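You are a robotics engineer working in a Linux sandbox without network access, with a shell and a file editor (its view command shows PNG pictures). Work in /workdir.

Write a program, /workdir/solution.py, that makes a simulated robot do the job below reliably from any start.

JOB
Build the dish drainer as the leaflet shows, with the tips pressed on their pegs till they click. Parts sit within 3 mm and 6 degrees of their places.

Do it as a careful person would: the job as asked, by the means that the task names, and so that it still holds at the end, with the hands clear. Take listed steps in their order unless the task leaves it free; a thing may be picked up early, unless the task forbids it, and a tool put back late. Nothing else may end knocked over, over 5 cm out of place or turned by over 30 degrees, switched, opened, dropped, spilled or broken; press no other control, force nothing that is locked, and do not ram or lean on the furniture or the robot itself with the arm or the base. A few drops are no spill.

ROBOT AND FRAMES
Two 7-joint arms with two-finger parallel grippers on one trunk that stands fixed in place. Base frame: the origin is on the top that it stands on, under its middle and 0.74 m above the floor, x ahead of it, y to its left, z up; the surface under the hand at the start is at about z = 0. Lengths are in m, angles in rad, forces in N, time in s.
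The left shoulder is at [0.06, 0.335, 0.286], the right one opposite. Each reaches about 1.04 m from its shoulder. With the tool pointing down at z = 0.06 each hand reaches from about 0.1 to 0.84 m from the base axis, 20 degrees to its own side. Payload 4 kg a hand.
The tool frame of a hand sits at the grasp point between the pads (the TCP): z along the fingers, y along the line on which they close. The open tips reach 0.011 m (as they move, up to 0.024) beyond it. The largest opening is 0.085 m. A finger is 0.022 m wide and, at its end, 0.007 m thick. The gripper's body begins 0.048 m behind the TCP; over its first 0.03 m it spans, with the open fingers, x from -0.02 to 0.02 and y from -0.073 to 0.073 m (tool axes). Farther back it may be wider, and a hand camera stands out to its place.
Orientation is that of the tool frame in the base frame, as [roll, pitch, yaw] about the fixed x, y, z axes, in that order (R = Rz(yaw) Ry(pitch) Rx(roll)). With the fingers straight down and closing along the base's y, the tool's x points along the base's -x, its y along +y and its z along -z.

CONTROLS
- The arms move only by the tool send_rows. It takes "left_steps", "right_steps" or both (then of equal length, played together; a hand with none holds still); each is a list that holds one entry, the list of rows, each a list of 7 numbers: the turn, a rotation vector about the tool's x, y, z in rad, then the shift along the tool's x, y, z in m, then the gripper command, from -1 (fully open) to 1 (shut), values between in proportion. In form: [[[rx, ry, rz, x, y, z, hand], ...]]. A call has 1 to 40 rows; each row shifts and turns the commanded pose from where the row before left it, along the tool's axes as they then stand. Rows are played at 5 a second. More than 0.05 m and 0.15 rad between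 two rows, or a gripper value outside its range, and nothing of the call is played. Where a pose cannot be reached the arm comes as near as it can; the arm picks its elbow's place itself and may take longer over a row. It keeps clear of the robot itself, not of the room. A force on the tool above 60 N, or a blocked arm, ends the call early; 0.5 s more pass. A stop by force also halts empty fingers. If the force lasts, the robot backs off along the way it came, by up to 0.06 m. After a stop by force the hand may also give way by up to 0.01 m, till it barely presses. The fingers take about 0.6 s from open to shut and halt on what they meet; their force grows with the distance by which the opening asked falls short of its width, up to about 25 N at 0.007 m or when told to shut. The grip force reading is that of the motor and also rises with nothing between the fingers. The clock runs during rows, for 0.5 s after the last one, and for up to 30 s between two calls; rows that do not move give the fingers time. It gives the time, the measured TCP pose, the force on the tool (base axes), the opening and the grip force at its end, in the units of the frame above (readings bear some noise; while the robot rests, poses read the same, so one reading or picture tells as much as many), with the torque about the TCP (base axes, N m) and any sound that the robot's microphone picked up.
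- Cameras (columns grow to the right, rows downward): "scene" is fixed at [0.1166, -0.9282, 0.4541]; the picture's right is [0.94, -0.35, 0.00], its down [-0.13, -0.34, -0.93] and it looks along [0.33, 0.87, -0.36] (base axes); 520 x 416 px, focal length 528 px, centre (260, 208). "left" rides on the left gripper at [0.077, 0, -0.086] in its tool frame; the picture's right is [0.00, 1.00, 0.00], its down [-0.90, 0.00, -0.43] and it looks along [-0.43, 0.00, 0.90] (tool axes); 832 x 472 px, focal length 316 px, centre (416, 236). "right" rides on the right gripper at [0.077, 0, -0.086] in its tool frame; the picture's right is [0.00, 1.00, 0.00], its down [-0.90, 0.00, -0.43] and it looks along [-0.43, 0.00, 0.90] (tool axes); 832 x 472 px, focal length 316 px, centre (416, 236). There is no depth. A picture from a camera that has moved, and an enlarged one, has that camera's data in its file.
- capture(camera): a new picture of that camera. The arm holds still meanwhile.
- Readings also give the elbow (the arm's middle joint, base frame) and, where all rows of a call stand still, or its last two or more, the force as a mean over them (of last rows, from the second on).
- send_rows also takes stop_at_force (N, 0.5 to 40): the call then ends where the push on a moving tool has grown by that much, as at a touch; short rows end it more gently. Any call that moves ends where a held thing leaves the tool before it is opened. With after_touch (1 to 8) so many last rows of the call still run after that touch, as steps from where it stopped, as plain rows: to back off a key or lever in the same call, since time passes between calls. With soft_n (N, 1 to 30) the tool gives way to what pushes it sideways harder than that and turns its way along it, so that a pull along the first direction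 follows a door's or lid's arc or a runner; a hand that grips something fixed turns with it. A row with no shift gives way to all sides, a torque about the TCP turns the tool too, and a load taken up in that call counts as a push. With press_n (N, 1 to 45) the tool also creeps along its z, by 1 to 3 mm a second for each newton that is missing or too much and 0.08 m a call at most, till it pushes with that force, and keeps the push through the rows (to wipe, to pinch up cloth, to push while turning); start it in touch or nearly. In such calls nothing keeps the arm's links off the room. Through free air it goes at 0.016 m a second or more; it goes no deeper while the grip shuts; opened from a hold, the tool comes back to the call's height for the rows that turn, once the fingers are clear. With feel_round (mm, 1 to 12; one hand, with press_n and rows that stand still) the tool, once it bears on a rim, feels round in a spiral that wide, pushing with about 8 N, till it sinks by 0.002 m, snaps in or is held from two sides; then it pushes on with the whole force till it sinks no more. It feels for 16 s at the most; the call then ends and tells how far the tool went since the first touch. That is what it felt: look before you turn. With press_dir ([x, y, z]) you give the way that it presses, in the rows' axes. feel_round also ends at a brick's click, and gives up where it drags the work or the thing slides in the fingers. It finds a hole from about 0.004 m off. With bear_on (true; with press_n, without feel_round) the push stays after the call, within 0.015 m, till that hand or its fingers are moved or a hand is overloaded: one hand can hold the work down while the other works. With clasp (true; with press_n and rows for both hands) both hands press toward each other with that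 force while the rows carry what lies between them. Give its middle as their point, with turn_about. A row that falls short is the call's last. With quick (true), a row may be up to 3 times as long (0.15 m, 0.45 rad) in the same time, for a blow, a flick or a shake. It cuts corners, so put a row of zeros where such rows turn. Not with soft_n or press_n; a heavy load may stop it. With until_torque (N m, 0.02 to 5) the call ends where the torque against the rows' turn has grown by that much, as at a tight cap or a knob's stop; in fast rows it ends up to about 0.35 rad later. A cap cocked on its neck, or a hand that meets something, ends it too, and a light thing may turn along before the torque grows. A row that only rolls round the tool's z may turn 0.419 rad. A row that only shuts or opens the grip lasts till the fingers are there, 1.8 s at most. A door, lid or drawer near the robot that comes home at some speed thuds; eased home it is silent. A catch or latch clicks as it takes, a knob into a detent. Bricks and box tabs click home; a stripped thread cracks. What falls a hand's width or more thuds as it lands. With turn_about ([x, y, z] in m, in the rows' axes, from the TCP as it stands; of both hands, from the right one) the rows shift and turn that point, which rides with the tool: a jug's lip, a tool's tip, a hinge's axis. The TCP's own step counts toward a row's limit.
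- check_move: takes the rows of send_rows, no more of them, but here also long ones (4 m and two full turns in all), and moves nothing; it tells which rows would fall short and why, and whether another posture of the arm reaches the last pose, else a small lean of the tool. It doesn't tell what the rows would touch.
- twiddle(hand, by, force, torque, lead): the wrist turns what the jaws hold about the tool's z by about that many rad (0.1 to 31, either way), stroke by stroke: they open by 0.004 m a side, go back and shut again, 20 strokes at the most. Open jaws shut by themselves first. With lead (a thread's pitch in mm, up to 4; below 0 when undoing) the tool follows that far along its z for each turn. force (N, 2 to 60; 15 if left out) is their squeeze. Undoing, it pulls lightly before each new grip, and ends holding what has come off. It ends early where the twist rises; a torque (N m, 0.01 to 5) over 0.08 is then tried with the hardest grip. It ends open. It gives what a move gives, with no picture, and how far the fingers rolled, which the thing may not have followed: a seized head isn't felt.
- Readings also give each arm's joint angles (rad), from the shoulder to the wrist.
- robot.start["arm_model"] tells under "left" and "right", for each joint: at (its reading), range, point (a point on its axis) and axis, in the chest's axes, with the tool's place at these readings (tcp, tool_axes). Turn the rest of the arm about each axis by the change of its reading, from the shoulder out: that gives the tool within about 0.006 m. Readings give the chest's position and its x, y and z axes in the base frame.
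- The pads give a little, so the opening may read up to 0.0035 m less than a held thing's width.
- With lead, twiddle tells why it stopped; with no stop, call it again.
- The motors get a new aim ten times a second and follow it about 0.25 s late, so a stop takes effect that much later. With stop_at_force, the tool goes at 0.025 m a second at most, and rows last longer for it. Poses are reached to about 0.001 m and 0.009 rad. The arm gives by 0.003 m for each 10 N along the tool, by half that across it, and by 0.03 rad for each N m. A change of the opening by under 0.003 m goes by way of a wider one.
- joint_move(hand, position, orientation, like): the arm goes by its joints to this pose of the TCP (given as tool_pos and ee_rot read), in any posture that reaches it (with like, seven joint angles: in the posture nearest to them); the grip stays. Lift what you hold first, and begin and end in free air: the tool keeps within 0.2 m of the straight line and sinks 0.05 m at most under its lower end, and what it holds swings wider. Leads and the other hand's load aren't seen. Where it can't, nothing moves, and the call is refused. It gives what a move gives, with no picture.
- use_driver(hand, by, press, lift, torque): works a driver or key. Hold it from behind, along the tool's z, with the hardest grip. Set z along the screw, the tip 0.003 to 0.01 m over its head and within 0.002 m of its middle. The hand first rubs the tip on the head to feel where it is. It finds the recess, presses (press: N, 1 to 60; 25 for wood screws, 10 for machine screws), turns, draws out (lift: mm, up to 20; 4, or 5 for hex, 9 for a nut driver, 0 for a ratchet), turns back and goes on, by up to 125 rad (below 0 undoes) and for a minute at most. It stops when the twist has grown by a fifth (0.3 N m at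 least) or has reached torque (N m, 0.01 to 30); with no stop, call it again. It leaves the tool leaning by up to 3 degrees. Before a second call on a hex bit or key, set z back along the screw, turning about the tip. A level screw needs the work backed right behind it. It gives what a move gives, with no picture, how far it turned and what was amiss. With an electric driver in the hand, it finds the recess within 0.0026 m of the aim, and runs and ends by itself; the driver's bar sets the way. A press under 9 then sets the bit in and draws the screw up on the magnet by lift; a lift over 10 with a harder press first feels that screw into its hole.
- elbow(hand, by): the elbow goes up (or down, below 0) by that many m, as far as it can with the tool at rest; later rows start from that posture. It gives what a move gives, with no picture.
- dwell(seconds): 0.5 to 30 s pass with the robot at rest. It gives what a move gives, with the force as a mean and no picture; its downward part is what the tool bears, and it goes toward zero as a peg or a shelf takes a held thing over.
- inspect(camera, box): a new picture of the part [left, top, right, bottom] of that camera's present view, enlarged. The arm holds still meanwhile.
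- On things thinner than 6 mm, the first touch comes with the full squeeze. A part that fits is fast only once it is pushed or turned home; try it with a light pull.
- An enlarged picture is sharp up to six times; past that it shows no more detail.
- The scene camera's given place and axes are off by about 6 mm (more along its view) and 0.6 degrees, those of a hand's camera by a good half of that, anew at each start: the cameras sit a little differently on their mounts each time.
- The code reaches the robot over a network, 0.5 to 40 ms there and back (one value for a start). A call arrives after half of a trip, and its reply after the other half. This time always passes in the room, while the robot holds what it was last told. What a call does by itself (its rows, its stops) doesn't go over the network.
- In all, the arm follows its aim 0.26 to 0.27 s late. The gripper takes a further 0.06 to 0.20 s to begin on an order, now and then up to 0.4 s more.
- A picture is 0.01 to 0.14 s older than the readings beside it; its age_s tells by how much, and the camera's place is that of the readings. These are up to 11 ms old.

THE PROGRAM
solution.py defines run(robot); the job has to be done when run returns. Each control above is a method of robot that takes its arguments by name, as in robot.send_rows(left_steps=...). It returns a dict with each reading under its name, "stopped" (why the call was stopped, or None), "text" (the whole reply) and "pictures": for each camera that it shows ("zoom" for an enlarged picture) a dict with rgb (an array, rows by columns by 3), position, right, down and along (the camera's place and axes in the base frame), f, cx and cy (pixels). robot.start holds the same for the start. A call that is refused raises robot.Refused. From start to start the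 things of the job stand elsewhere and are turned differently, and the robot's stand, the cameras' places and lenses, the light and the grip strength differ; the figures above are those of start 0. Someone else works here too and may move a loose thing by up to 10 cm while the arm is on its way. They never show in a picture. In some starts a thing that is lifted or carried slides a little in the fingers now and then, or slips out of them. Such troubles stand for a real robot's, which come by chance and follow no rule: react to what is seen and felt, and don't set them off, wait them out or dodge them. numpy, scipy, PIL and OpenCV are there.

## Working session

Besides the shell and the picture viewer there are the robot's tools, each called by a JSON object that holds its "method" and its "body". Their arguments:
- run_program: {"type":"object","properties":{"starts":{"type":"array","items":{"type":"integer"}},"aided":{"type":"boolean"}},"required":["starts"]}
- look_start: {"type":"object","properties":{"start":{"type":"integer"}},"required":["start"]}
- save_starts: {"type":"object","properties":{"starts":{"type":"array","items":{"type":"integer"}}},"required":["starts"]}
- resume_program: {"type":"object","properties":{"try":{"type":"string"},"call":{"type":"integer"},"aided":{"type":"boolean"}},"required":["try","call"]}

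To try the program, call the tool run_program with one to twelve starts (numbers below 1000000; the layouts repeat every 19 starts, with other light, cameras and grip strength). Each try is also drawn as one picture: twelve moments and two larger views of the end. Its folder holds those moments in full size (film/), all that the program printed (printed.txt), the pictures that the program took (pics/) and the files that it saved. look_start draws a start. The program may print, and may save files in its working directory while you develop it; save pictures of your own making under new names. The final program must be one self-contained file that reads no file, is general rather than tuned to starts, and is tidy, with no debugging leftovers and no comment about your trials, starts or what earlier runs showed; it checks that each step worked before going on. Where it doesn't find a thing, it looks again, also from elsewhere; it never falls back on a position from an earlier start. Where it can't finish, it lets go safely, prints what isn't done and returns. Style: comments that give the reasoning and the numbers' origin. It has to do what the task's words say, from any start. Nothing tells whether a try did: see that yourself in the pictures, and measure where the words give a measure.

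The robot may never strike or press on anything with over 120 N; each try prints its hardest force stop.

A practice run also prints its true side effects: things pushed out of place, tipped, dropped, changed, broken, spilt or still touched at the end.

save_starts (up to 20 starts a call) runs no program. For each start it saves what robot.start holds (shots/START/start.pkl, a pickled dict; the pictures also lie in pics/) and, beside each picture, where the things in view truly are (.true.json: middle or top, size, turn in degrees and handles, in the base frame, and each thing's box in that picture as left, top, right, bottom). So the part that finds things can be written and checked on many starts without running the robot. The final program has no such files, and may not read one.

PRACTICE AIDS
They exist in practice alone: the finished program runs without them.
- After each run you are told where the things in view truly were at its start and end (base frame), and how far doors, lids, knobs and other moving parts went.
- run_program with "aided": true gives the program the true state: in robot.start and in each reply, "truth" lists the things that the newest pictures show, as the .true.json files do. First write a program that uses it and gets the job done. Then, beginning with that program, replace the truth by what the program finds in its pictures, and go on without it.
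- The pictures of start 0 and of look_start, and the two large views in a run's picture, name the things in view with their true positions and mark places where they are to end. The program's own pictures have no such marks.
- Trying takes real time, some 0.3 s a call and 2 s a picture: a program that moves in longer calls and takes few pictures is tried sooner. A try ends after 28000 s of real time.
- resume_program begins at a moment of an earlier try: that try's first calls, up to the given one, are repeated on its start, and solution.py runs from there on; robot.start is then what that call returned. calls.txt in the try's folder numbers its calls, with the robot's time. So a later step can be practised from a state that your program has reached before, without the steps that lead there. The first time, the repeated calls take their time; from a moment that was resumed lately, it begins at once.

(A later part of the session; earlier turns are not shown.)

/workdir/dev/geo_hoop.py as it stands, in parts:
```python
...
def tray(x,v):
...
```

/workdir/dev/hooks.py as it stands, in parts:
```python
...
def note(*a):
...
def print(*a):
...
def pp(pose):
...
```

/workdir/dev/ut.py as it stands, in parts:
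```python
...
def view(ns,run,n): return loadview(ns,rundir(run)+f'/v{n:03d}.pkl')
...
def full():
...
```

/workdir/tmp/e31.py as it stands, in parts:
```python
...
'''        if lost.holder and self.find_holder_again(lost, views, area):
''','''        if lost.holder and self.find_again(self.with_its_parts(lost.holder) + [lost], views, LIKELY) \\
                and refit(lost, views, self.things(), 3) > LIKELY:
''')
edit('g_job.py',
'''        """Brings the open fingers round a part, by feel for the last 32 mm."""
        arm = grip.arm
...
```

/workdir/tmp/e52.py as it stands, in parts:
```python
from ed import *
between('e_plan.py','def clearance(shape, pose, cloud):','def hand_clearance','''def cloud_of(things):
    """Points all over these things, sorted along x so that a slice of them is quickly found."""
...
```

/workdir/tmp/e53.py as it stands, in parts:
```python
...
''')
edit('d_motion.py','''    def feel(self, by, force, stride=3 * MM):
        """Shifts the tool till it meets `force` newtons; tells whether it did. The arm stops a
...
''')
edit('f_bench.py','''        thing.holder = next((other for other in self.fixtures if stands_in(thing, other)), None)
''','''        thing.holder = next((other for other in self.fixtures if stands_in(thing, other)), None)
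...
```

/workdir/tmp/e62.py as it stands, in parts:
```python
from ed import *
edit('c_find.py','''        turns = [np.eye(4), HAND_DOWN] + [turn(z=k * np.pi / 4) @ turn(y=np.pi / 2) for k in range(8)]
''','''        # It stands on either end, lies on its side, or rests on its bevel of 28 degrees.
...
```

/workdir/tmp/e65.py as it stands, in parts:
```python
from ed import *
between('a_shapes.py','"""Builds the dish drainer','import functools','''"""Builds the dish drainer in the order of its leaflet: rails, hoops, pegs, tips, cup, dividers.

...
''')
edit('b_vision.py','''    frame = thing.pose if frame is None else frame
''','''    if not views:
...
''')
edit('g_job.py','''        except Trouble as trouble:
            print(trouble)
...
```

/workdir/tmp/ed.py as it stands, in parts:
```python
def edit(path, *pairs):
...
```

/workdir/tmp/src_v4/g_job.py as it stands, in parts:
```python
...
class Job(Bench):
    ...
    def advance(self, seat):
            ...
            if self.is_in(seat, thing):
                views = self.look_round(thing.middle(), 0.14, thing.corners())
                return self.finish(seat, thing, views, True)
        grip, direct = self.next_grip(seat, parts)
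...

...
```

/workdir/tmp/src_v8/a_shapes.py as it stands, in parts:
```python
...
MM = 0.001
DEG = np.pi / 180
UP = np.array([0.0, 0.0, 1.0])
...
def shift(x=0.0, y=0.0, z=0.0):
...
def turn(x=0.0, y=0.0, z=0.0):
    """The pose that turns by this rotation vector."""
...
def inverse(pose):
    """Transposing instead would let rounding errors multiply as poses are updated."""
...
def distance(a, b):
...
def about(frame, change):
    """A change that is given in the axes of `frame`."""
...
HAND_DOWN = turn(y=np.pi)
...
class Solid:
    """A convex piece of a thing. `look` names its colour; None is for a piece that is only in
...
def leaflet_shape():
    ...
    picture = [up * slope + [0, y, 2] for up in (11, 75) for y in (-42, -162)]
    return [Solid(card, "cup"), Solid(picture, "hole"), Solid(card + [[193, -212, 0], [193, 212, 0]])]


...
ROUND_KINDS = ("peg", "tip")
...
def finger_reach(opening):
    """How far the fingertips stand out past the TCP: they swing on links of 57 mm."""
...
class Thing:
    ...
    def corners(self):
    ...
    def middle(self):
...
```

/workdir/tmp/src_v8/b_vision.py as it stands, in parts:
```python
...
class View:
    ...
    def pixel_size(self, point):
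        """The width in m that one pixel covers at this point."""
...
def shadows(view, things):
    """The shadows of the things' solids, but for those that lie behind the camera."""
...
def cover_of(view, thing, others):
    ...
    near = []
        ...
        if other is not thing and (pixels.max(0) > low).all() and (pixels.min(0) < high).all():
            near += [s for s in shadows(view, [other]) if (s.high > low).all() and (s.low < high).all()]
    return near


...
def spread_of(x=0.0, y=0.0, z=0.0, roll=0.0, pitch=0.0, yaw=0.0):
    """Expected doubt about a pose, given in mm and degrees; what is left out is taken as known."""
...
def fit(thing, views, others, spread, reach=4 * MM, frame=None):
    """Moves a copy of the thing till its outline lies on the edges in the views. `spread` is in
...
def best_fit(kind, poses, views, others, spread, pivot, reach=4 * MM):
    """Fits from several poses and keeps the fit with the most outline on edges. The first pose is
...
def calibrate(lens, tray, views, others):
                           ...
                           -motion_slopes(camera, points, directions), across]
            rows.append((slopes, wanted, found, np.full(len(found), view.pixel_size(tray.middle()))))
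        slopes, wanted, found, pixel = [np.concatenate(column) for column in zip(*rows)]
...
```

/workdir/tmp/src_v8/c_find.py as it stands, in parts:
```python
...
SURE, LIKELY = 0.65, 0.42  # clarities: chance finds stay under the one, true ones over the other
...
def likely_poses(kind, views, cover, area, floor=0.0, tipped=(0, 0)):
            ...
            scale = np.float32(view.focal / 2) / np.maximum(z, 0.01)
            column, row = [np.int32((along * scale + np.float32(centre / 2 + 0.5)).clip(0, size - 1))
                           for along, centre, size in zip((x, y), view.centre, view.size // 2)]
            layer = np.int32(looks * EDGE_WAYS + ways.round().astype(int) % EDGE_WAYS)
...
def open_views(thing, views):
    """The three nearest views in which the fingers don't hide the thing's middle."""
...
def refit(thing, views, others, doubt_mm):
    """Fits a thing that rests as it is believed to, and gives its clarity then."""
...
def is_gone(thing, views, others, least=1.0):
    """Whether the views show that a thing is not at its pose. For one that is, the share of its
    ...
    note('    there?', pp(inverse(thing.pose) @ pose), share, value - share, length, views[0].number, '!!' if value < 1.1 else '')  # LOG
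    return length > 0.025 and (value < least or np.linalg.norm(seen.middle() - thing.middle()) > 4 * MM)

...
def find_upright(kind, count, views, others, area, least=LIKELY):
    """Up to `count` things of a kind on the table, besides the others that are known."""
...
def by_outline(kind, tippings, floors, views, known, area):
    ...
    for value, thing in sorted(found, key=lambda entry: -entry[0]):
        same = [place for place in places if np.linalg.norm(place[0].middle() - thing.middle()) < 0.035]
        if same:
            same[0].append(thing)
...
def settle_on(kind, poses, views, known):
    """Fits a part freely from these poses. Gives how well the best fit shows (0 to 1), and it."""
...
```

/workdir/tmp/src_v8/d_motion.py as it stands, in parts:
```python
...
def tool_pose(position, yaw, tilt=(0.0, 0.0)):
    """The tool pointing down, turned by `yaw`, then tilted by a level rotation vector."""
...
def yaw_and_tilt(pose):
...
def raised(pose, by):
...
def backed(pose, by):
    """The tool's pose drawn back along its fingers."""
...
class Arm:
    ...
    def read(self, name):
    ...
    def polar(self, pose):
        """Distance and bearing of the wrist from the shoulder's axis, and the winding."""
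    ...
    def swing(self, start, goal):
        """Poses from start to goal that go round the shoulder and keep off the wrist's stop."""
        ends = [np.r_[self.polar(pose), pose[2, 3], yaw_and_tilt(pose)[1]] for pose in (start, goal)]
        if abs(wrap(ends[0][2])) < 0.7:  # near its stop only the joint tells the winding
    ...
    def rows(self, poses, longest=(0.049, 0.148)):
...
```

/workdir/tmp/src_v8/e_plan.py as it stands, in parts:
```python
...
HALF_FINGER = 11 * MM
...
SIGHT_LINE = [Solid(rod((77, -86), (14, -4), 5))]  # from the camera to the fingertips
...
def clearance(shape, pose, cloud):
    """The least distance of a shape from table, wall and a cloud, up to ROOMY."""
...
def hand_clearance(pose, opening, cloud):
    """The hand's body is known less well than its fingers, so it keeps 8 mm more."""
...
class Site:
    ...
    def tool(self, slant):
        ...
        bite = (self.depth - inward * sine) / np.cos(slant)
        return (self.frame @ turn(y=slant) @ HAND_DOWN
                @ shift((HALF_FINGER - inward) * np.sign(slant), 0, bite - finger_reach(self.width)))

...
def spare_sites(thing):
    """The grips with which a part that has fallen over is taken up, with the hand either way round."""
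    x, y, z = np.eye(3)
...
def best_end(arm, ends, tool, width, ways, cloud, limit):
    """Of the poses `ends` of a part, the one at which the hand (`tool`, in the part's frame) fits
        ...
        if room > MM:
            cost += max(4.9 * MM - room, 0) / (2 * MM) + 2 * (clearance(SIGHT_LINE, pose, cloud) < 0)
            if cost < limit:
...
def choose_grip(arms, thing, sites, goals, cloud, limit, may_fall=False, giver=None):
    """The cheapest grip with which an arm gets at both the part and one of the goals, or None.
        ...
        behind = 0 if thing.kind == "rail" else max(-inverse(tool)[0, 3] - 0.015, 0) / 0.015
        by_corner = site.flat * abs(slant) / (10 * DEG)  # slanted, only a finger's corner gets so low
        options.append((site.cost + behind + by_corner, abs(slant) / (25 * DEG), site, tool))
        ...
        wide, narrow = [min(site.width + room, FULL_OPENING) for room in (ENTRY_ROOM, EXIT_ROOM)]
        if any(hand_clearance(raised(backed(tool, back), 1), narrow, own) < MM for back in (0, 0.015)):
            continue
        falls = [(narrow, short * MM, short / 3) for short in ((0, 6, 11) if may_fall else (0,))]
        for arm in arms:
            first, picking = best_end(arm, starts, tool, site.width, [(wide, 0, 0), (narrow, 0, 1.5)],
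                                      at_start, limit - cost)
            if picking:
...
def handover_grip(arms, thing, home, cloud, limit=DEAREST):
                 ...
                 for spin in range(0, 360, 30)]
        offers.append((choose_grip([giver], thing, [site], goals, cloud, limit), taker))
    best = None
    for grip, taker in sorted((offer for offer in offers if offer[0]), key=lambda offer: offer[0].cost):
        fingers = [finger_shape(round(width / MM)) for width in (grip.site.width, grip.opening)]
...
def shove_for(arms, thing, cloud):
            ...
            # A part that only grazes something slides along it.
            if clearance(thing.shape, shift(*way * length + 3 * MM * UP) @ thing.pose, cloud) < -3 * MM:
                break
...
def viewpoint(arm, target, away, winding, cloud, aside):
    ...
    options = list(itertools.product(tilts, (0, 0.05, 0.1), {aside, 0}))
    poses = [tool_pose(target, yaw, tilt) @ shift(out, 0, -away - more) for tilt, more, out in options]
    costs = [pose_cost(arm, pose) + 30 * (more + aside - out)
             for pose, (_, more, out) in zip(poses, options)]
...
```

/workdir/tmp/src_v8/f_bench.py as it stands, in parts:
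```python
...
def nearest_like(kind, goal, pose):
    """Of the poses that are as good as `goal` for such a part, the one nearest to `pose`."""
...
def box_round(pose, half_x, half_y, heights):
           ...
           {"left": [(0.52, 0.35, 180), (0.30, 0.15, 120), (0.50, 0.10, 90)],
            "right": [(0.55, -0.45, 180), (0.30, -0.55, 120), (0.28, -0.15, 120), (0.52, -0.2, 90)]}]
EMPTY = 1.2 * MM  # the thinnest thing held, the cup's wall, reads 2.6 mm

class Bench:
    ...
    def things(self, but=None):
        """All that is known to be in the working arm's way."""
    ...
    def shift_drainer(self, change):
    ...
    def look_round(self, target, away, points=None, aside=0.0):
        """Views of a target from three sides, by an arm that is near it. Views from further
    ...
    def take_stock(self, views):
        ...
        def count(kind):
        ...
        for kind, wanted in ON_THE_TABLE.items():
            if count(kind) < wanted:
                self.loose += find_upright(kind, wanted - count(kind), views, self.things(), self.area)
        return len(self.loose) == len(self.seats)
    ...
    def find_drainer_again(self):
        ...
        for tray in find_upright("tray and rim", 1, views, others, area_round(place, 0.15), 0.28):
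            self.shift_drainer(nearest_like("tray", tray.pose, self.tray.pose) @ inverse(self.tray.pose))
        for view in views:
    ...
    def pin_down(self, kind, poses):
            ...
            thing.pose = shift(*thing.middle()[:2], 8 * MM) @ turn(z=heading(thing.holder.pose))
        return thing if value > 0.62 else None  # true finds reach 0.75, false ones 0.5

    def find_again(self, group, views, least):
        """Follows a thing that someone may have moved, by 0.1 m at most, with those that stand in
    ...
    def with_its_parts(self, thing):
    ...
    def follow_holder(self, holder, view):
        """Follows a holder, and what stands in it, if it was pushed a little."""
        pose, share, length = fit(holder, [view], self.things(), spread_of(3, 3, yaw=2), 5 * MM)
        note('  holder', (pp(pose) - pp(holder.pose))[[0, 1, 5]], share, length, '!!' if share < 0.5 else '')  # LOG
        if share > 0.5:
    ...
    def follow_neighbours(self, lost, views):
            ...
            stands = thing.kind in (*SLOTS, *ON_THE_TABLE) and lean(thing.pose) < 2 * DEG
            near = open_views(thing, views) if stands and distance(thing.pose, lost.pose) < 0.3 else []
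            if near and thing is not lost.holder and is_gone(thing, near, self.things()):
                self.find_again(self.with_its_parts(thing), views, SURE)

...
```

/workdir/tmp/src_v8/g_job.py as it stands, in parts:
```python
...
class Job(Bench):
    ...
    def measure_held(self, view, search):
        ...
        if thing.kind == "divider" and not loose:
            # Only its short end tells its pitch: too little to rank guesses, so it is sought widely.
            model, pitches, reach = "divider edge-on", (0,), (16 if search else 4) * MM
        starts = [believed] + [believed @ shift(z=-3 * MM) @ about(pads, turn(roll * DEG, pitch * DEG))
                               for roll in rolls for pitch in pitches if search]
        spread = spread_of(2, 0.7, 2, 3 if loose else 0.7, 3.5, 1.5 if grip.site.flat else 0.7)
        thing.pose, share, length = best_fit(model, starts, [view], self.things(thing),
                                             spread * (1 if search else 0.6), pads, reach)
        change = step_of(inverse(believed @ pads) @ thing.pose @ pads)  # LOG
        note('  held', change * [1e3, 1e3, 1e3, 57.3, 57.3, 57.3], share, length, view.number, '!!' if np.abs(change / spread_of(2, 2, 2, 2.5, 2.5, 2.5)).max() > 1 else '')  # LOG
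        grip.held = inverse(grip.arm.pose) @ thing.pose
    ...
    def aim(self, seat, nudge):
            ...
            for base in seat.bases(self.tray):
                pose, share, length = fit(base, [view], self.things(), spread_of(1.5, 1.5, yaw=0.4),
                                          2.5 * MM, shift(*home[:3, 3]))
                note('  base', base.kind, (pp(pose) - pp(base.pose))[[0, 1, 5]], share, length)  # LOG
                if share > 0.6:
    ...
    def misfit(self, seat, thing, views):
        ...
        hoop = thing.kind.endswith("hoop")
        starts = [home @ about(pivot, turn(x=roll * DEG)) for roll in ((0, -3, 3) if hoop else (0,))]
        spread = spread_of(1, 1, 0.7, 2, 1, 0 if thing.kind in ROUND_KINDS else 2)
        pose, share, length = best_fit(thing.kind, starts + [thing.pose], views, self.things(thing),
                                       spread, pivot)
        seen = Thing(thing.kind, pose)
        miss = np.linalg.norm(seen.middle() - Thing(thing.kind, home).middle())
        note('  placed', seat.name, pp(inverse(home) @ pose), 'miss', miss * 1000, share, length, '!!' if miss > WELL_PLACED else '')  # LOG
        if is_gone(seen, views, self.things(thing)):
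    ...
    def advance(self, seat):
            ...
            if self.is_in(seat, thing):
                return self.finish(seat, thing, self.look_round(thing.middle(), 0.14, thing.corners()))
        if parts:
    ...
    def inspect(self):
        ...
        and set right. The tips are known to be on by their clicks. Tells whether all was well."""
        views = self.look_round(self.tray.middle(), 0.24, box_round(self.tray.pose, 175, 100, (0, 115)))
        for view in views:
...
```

```bash
cd /workdir/tmp; cat > tidy1.py <<'EOF'
from ed import *
edit('a_shapes.py',
'''    return [Solid(card, "cup"), Solid(picture, "hole"), Solid(card + [[193, -212, 0], [193, 212, 0]])]''',
'''    wedge = card + [[193, -212, 0], [193, 212, 0]]
    return [Solid(card, "cup"), Solid(picture, "hole"), Solid(wedge)]''')
edit('b_vision.py',
'''            near += [s for s in shadows(view, [other]) if (s.high > low).all() and (s.low < high).all()]''',
'''            near += [shadow for shadow in shadows(view, [other])
                     if (shadow.high > low).all() and (shadow.low < high).all()]''',
'''            rows.append((slopes, wanted, found, np.full(len(found), view.pixel_size(tray.middle()))))''',
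'''            pixel = np.full(len(found), view.pixel_size(tray.middle()))
            rows.append((slopes, wanted, found, pixel))''')
edit('c_find.py',
'''            column, row = [np.int32((along * scale + np.float32(centre / 2 + 0.5)).clip(0, size - 1))
                           for along, centre, size in zip((x, y), view.centre, view.size // 2)]''',
'''            column, row = [np.int32((along * scale + np.float32(centre / 2 + 0.5)).clip(0, end - 1))
                           for along, centre, end in zip((x, y), view.centre, view.size // 2)]''',
'''    return length > 0.025 and (value < least or np.linalg.norm(seen.middle() - thing.middle()) > 4 * MM)''',
'''    aside = np.linalg.norm(seen.middle() - thing.middle())
    return length > 0.025 and (value < least or aside > 4 * MM)''',
'''        same = [place for place in places if np.linalg.norm(place[0].middle() - thing.middle()) < 0.035]''',
'''        same = [place for place in places
                if np.linalg.norm(place[0].middle() - thing.middle()) < 0.035]''')
edit('d_motion.py',
'''        ends = [np.r_[self.polar(pose), pose[2, 3], yaw_and_tilt(pose)[1]] for pose in (start, goal)]''',
'''        ends = [np.r_[self.polar(end), end[2, 3], yaw_and_tilt(end)[1]] for end in (start, goal)]''')
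edit('e_plan.py',
'''        return (self.frame @ turn(y=slant) @ HAND_DOWN
                @ shift((HALF_FINGER - inward) * np.sign(slant), 0, bite - finger_reach(self.width)))''',
'''        offset = shift((HALF_FINGER - inward) * np.sign(slant), 0, bite - finger_reach(self.width))
        return self.frame @ turn(y=slant) @ HAND_DOWN @ offset''',
'''    """The grips with which a part that has fallen over is taken up, with the hand either way round."""''',
'''    """The grips that take up a part which has fallen over, with the hand either way round."""''',
'''            cost += max(4.9 * MM - room, 0) / (2 * MM) + 2 * (clearance(SIGHT_LINE, pose, cloud) < 0)''',
'''            blind = clearance(SIGHT_LINE, pose, cloud) < 0
            cost += max(4.9 * MM - room, 0) / (2 * MM) + 2 * blind''',
'''        by_corner = site.flat * abs(slant) / (10 * DEG)  # slanted, only a finger's corner gets so low''',
'''        # Slanted, only a finger's corner gets down to a part that lies flat.
        by_corner = site.flat * abs(slant) / (10 * DEG)''',
'''        if any(hand_clearance(raised(backed(tool, back), 1), narrow, own) < MM for back in (0, 0.015)):''',
'''        if any(hand_clearance(raised(backed(tool, by), 1), narrow, own) < MM for by in (0, 0.015)):''',
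'''        falls = [(narrow, short * MM, short / 3) for short''', '''        entries = [(wide, 0, 0), (narrow, 0, 1.5)]
        falls = [(narrow, short * MM, short / 3) for short''',
'''            first, picking = best_end(arm, starts, tool, site.width, [(wide, 0, 0), (narrow, 0, 1.5)],
                                      at_start, limit - cost)''',
'''            first, picking = best_end(arm, starts, tool, site.width, entries, at_start,
                                      limit - cost)''',
'''        offers.append((choose_grip([giver], thing, [site], goals, cloud, limit), taker))
    best = None
    for grip, taker in sorted((offer for offer in offers if offer[0]), key=lambda offer: offer[0].cost):''',
'''        grip = choose_grip([giver], thing, [site], goals, cloud, limit)
        if grip:
            offers.append((grip, taker))
    best = None
    for grip, taker in sorted(offers, key=lambda offer: offer[0].cost):''',
'''            if clearance(thing.shape, shift(*way * length + 3 * MM * UP) @ thing.pose, cloud) < -3 * MM:''',
'''            pushed = shift(*way * length + 3 * MM * UP) @ thing.pose
            if clearance(thing.shape, pushed, cloud) < -3 * MM:''',
'''    poses = [tool_pose(target, yaw, tilt) @ shift(out, 0, -away - more) for tilt, more, out in options]''',
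'''    poses = [tool_pose(target, yaw, tilt) @ shift(out, 0, -away - more)
             for tilt, more, out in options]''')
edit('f_bench.py',
'''            "right": [(0.55, -0.45, 180), (0.30, -0.55, 120), (0.28, -0.15, 120), (0.52, -0.2, 90)]}]''',
'''            "right": [(0.55, -0.45, 180), (0.30, -0.55, 120), (0.28, -0.15, 120),
                      (0.52, -0.20, 90)]}]''',
'''            if count(kind) < wanted:
                self.loose += find_upright(kind, wanted - count(kind), views, self.things(), self.area)''',
'''            missing = wanted - count(kind)
            if missing > 0:
                self.loose += find_upright(kind, missing, views, self.things(), self.area)''',
'''            self.shift_drainer(nearest_like("tray", tray.pose, self.tray.pose) @ inverse(self.tray.pose))''',
'''            found = nearest_like("tray", tray.pose, self.tray.pose)
            self.shift_drainer(found @ inverse(self.tray.pose))''',
'''        return thing if value > 0.62 else None  # true finds reach 0.75, false ones 0.5''',
'''        # Halfway between what a part's own edges are worth (0.75) and chance ones (0.5).
        return thing if value > 0.62 else None''',
'''        pose, share, length = fit(holder, [view], self.things(), spread_of(3, 3, yaw=2), 5 * MM)
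        note('  holder', (pp(pose) - pp(holder.pose))[[0, 1, 5]], share, length, ''',
'''        pose, share, _ = fit(holder, [view], self.things(), spread_of(3, 3, yaw=2), 5 * MM)
        note('  holder', (pp(pose) - pp(holder.pose))[[0, 1, 5]], share, _, ''',
'''            near = open_views(thing, views) if stands and distance(thing.pose, lost.pose) < 0.3 else []
            if near and thing is not lost.holder and is_gone(thing, near, self.things()):
                self.find_again(self.with_its_parts(thing), views, SURE)''',
'''            if stands and distance(thing.pose, lost.pose) < 0.3 and thing is not lost.holder:
                near = open_views(thing, views)
                if near and is_gone(thing, near, self.things()):
                    self.find_again(self.with_its_parts(thing), views, SURE)''',
'''        if lost.holder and self.find_again(self.with_its_parts(lost.holder) + [lost], views, LIKELY) \\
                and refit(lost, views, self.things(), 3) > LIKELY:
            self.loose.append(lost)
            return
        unmoved = [[lost.pose]] if settle_on(kind, [lost.pose], views, self.things())[0] > 0.5 else []''',
'''        if lost.holder:
            followed = self.find_again(self.with_its_parts(lost.holder) + [lost], views, LIKELY)
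            if followed and refit(lost, views, self.things(), 3) > LIKELY:
                self.loose.append(lost)
                return
        value, _ = settle_on(kind, [lost.pose], views, self.things())
        unmoved = [[lost.pose]] if value > 0.5 else []''')
edit('g_job.py',
'''            # Only its short end tells its pitch: too little to rank guesses, so it is sought widely.''',
'''            # Only its short end tells its pitch, too little to rank guesses: so it is sought afar.''',
'''        starts = [believed] + [believed @ shift(z=-3 * MM) @ about(pads, turn(roll * DEG, pitch * DEG))
                               for roll in rolls for pitch in pitches if search]''',
'''        slid = believed @ shift(z=-3 * MM)
        starts = [believed] + [slid @ about(pads, turn(roll * DEG, pitch * DEG))
                               for roll in rolls for pitch in pitches if search]''',
'''        thing.pose, share, length = best_fit(model, starts, [view], self.things(thing),
                                             spread * (1 if search else 0.6), pads, reach)''',
'''        thing.pose, share, _ = best_fit(model, starts, [view], self.things(thing),
                                        spread * (1 if search else 0.6), pads, reach)''',
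'''share, length, view.number,''', '''share, _, view.number,''',
'''                pose, share, length = fit(base, [view], self.things(), spread_of(1.5, 1.5, yaw=0.4),
                                          2.5 * MM, shift(*home[:3, 3]))
                note('  base', base.kind, (pp(pose) - pp(base.pose))[[0, 1, 5]], share, length)''',
'''                pose, share, _ = fit(base, [view], self.things(), spread_of(1.5, 1.5, yaw=0.4),
                                     2.5 * MM, shift(*home[:3, 3]))
                note('  base', base.kind, (pp(pose) - pp(base.pose))[[0, 1, 5]], share, _)''',
'''        starts = [home @ about(pivot, turn(x=roll * DEG)) for roll in ((0, -3, 3) if hoop else (0,))]
        spread = spread_of(1, 1, 0.7, 2, 1, 0 if thing.kind in ROUND_KINDS else 2)
        pose, share, length = best_fit(thing.kind, starts + [thing.pose], views, self.things(thing),
                                       spread, pivot)''',
'''        rolls = (0, -3, 3) if hoop else (0,)
        starts = [home @ about(pivot, turn(x=roll * DEG)) for roll in rolls] + [thing.pose]
        spread = spread_of(1, 1, 0.7, 2, 1, 0 if thing.kind in ROUND_KINDS else 2)
        pose, *_ = best_fit(thing.kind, starts, views, self.things(thing), spread, pivot)''',
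'''miss * 1000, share, length, ''', '''miss * 1000, *_, ''',
'''                return self.finish(seat, thing, self.look_round(thing.middle(), 0.14, thing.corners()))''',
'''                views = self.look_round(thing.middle(), 0.14, thing.corners())
                return self.finish(seat, thing, views)''',
'''        views = self.look_round(self.tray.middle(), 0.24, box_round(self.tray.pose, 175, 100, (0, 115)))''',
'''        whole = box_round(self.tray.pose, 175, 100, (0, 115))
        views = self.look_round(self.tray.middle(), 0.24, whole)''')
EOF
python tidy1.py && cd .. && dev/build.sh final && awk 'length>100 {print FILENAME": "FNR": "$0}' solution.py; python - <<'EOF'
import ast,builtins,symtable
src=open('/workdir/solution.py').read()
t=ast.parse(src)
top=symtable.symtable(src,'s','exec')
g={s.get_name() for s in top.get_symbols() if s.is_assigned() or s.is_imported() or s.is_namespace()}
def walk(tb):
    for s in tb.get_symbols():
        if s.is_global() and s.is_referenced() and s.get_name() not in g and not hasattr(builtins,s.get_name()): print('undefined',tb.get_name(),s.get_name())
    for c in tb.get_children(): walk(c)
walk(top)
# unused
import re
for n in sorted(g):
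    if len(re.findall(r'\b'+n+r'\b',src))<2: print('unused global',n)
for f in ast.walk(t):
    if isinstance(f,ast.FunctionDef):
        if len(re.findall(r'\b'+f.name+r'\b',src))<2 and not f.name.startswith('__'): print('unused fn',f.name)
        st={n.id for n in ast.walk(f) if isinstance(n,ast.Name) and isinstance(n.ctx,ast.Store)}|{a.arg for a in f.args.args}
        ld={n.id for n in ast.walk(f) if isinstance(n,ast.Name) and isinstance(n.ctx,ast.Load)}
        u=st-ld-{'_','self'}
        if u: print('unused local',f.name,u)
EOF
cat dev/hooks.py | head -80
```

```text
unused global run
unused fn run


# ---- practice only ----
import pickle, time
_t0 = time.time()
_look = Arm.look
_count = [0]
_tag = ['']
def _saving_look(self, points=None):
    v = _look(self, points)
    _count[0] += 1
    v.number = _count[0]
    pickle.dump(dict(side=self.side, jpg=cv2.imencode('.jpg', v.rgb.astype(np.uint8), [cv2.IMWRITE_JPEG_QUALITY, 98, cv2.IMWRITE_JPEG_SAMPLING_FACTOR, cv2.IMWRITE_JPEG_SAMPLING_FACTOR_444])[1], stated=v.stated, f=v.stated_focal, centre=v.centre, tool=v.tool, opening=self.opening, offset=self.lens.offset, scale=self.lens.scale, tag=_tag[0]), open(f'v{_count[0]:03d}.pkl', 'wb'))
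    return v
Arm.look = _saving_look
np.set_printoptions(suppress=True, precision=4, linewidth=200)
_print = print
def note(*a):
    with open('log.txt','a') as f: _print(*[np.round(x,2) if isinstance(x,(np.ndarray,float,np.floating)) else x for x in a], file=f)
def print(*a):
    note('PRINT', *a); _print(*[str(x)[:90] for x in a])
def pp(pose):
    return np.r_[pose[:3,3]*1000, Rotation.from_matrix(pose[:3,:3]).as_euler('xyz')/DEG]
def from_truth(truth):
    names={'drainer rail':'rail','tall plate hoop':'tall hoop','low plate hoop':'low hoop','glass peg':'peg','peg tip':'tip','cutlery cup':'cup','cup divider':'divider'}
    out=[]
    for t in truth:
        k=names.get(t['name'])
        if k: out.append(Thing(k,shift(t['centre'][0],t['centre'][1],t['foot_top_z'][0])@turn(z=(t['yaw']+(90 if k=='cup' else 0))*DEG)))
    return out

_fit = fit
_fits = []
def fit(thing, views, others, spread, reach=4 * MM, frame=None):
    r = _fit(thing, views, others, spread, reach, frame)
    with open('fits.pkl', 'ab') as f:
        pickle.dump(dict(kind=thing.kind, start=thing.pose, views=[v.number for v in views], others=[(o.kind, o.pose) for o in others if o is not thing], spread=spread, reach=reach, frame=frame, result=r), f)
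    return r

import base64, zlib, io
class Counting:
    def __init__(self, robot, n=0): self._r = robot; self.calls = n; self.start = robot.start; self.Refused = robot.Refused
    def __getattr__(self, name):
        f = getattr(self._r, name)
        def g(*a, **k):
            self.calls += 1
            return f(*a, **k)
        return g
class _P(pickle.Pickler):
    def persistent_id(self, o):
        if isinstance(o, Counting): return ('robot',)
        if isinstance(o, list):
            for k, v in SHAPES.items():
                if o is v: return ('shape', k)
        if isinstance(o, type) and globals().get(o.__name__) is o and o.__name__ in ('Job','Arm','Lens','Thing','Seat','Solid','Grip','View','Site'): return ('class', o.__name__)
        if isinstance(o, np.ndarray) and o.ndim == 3 and o.size > 100000: return ('image', o.shape)
def checkpoint(robot, obj, name=''):
    b = io.BytesIO(); _P(b).dump(obj)
    open(f'ck{robot.calls:04d}.bin', 'wb').write(zlib.compress(b.getvalue()))
    note('CHECKPOINT', robot.calls, name, 'real', int(time.time() - _t0))
def restore(robot, text):
    class U(pickle.Unpickler):
        def persistent_load(self, p):
            return robot if p[0] == 'robot' else SHAPES[p[1]] if p[0] == 'shape' else globals()[p[1]] if p[0] == 'class' else np.zeros(p[1], np.uint8)
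    return U(io.BytesIO(zlib.decompress(base64.b64decode(text)))).load()
```

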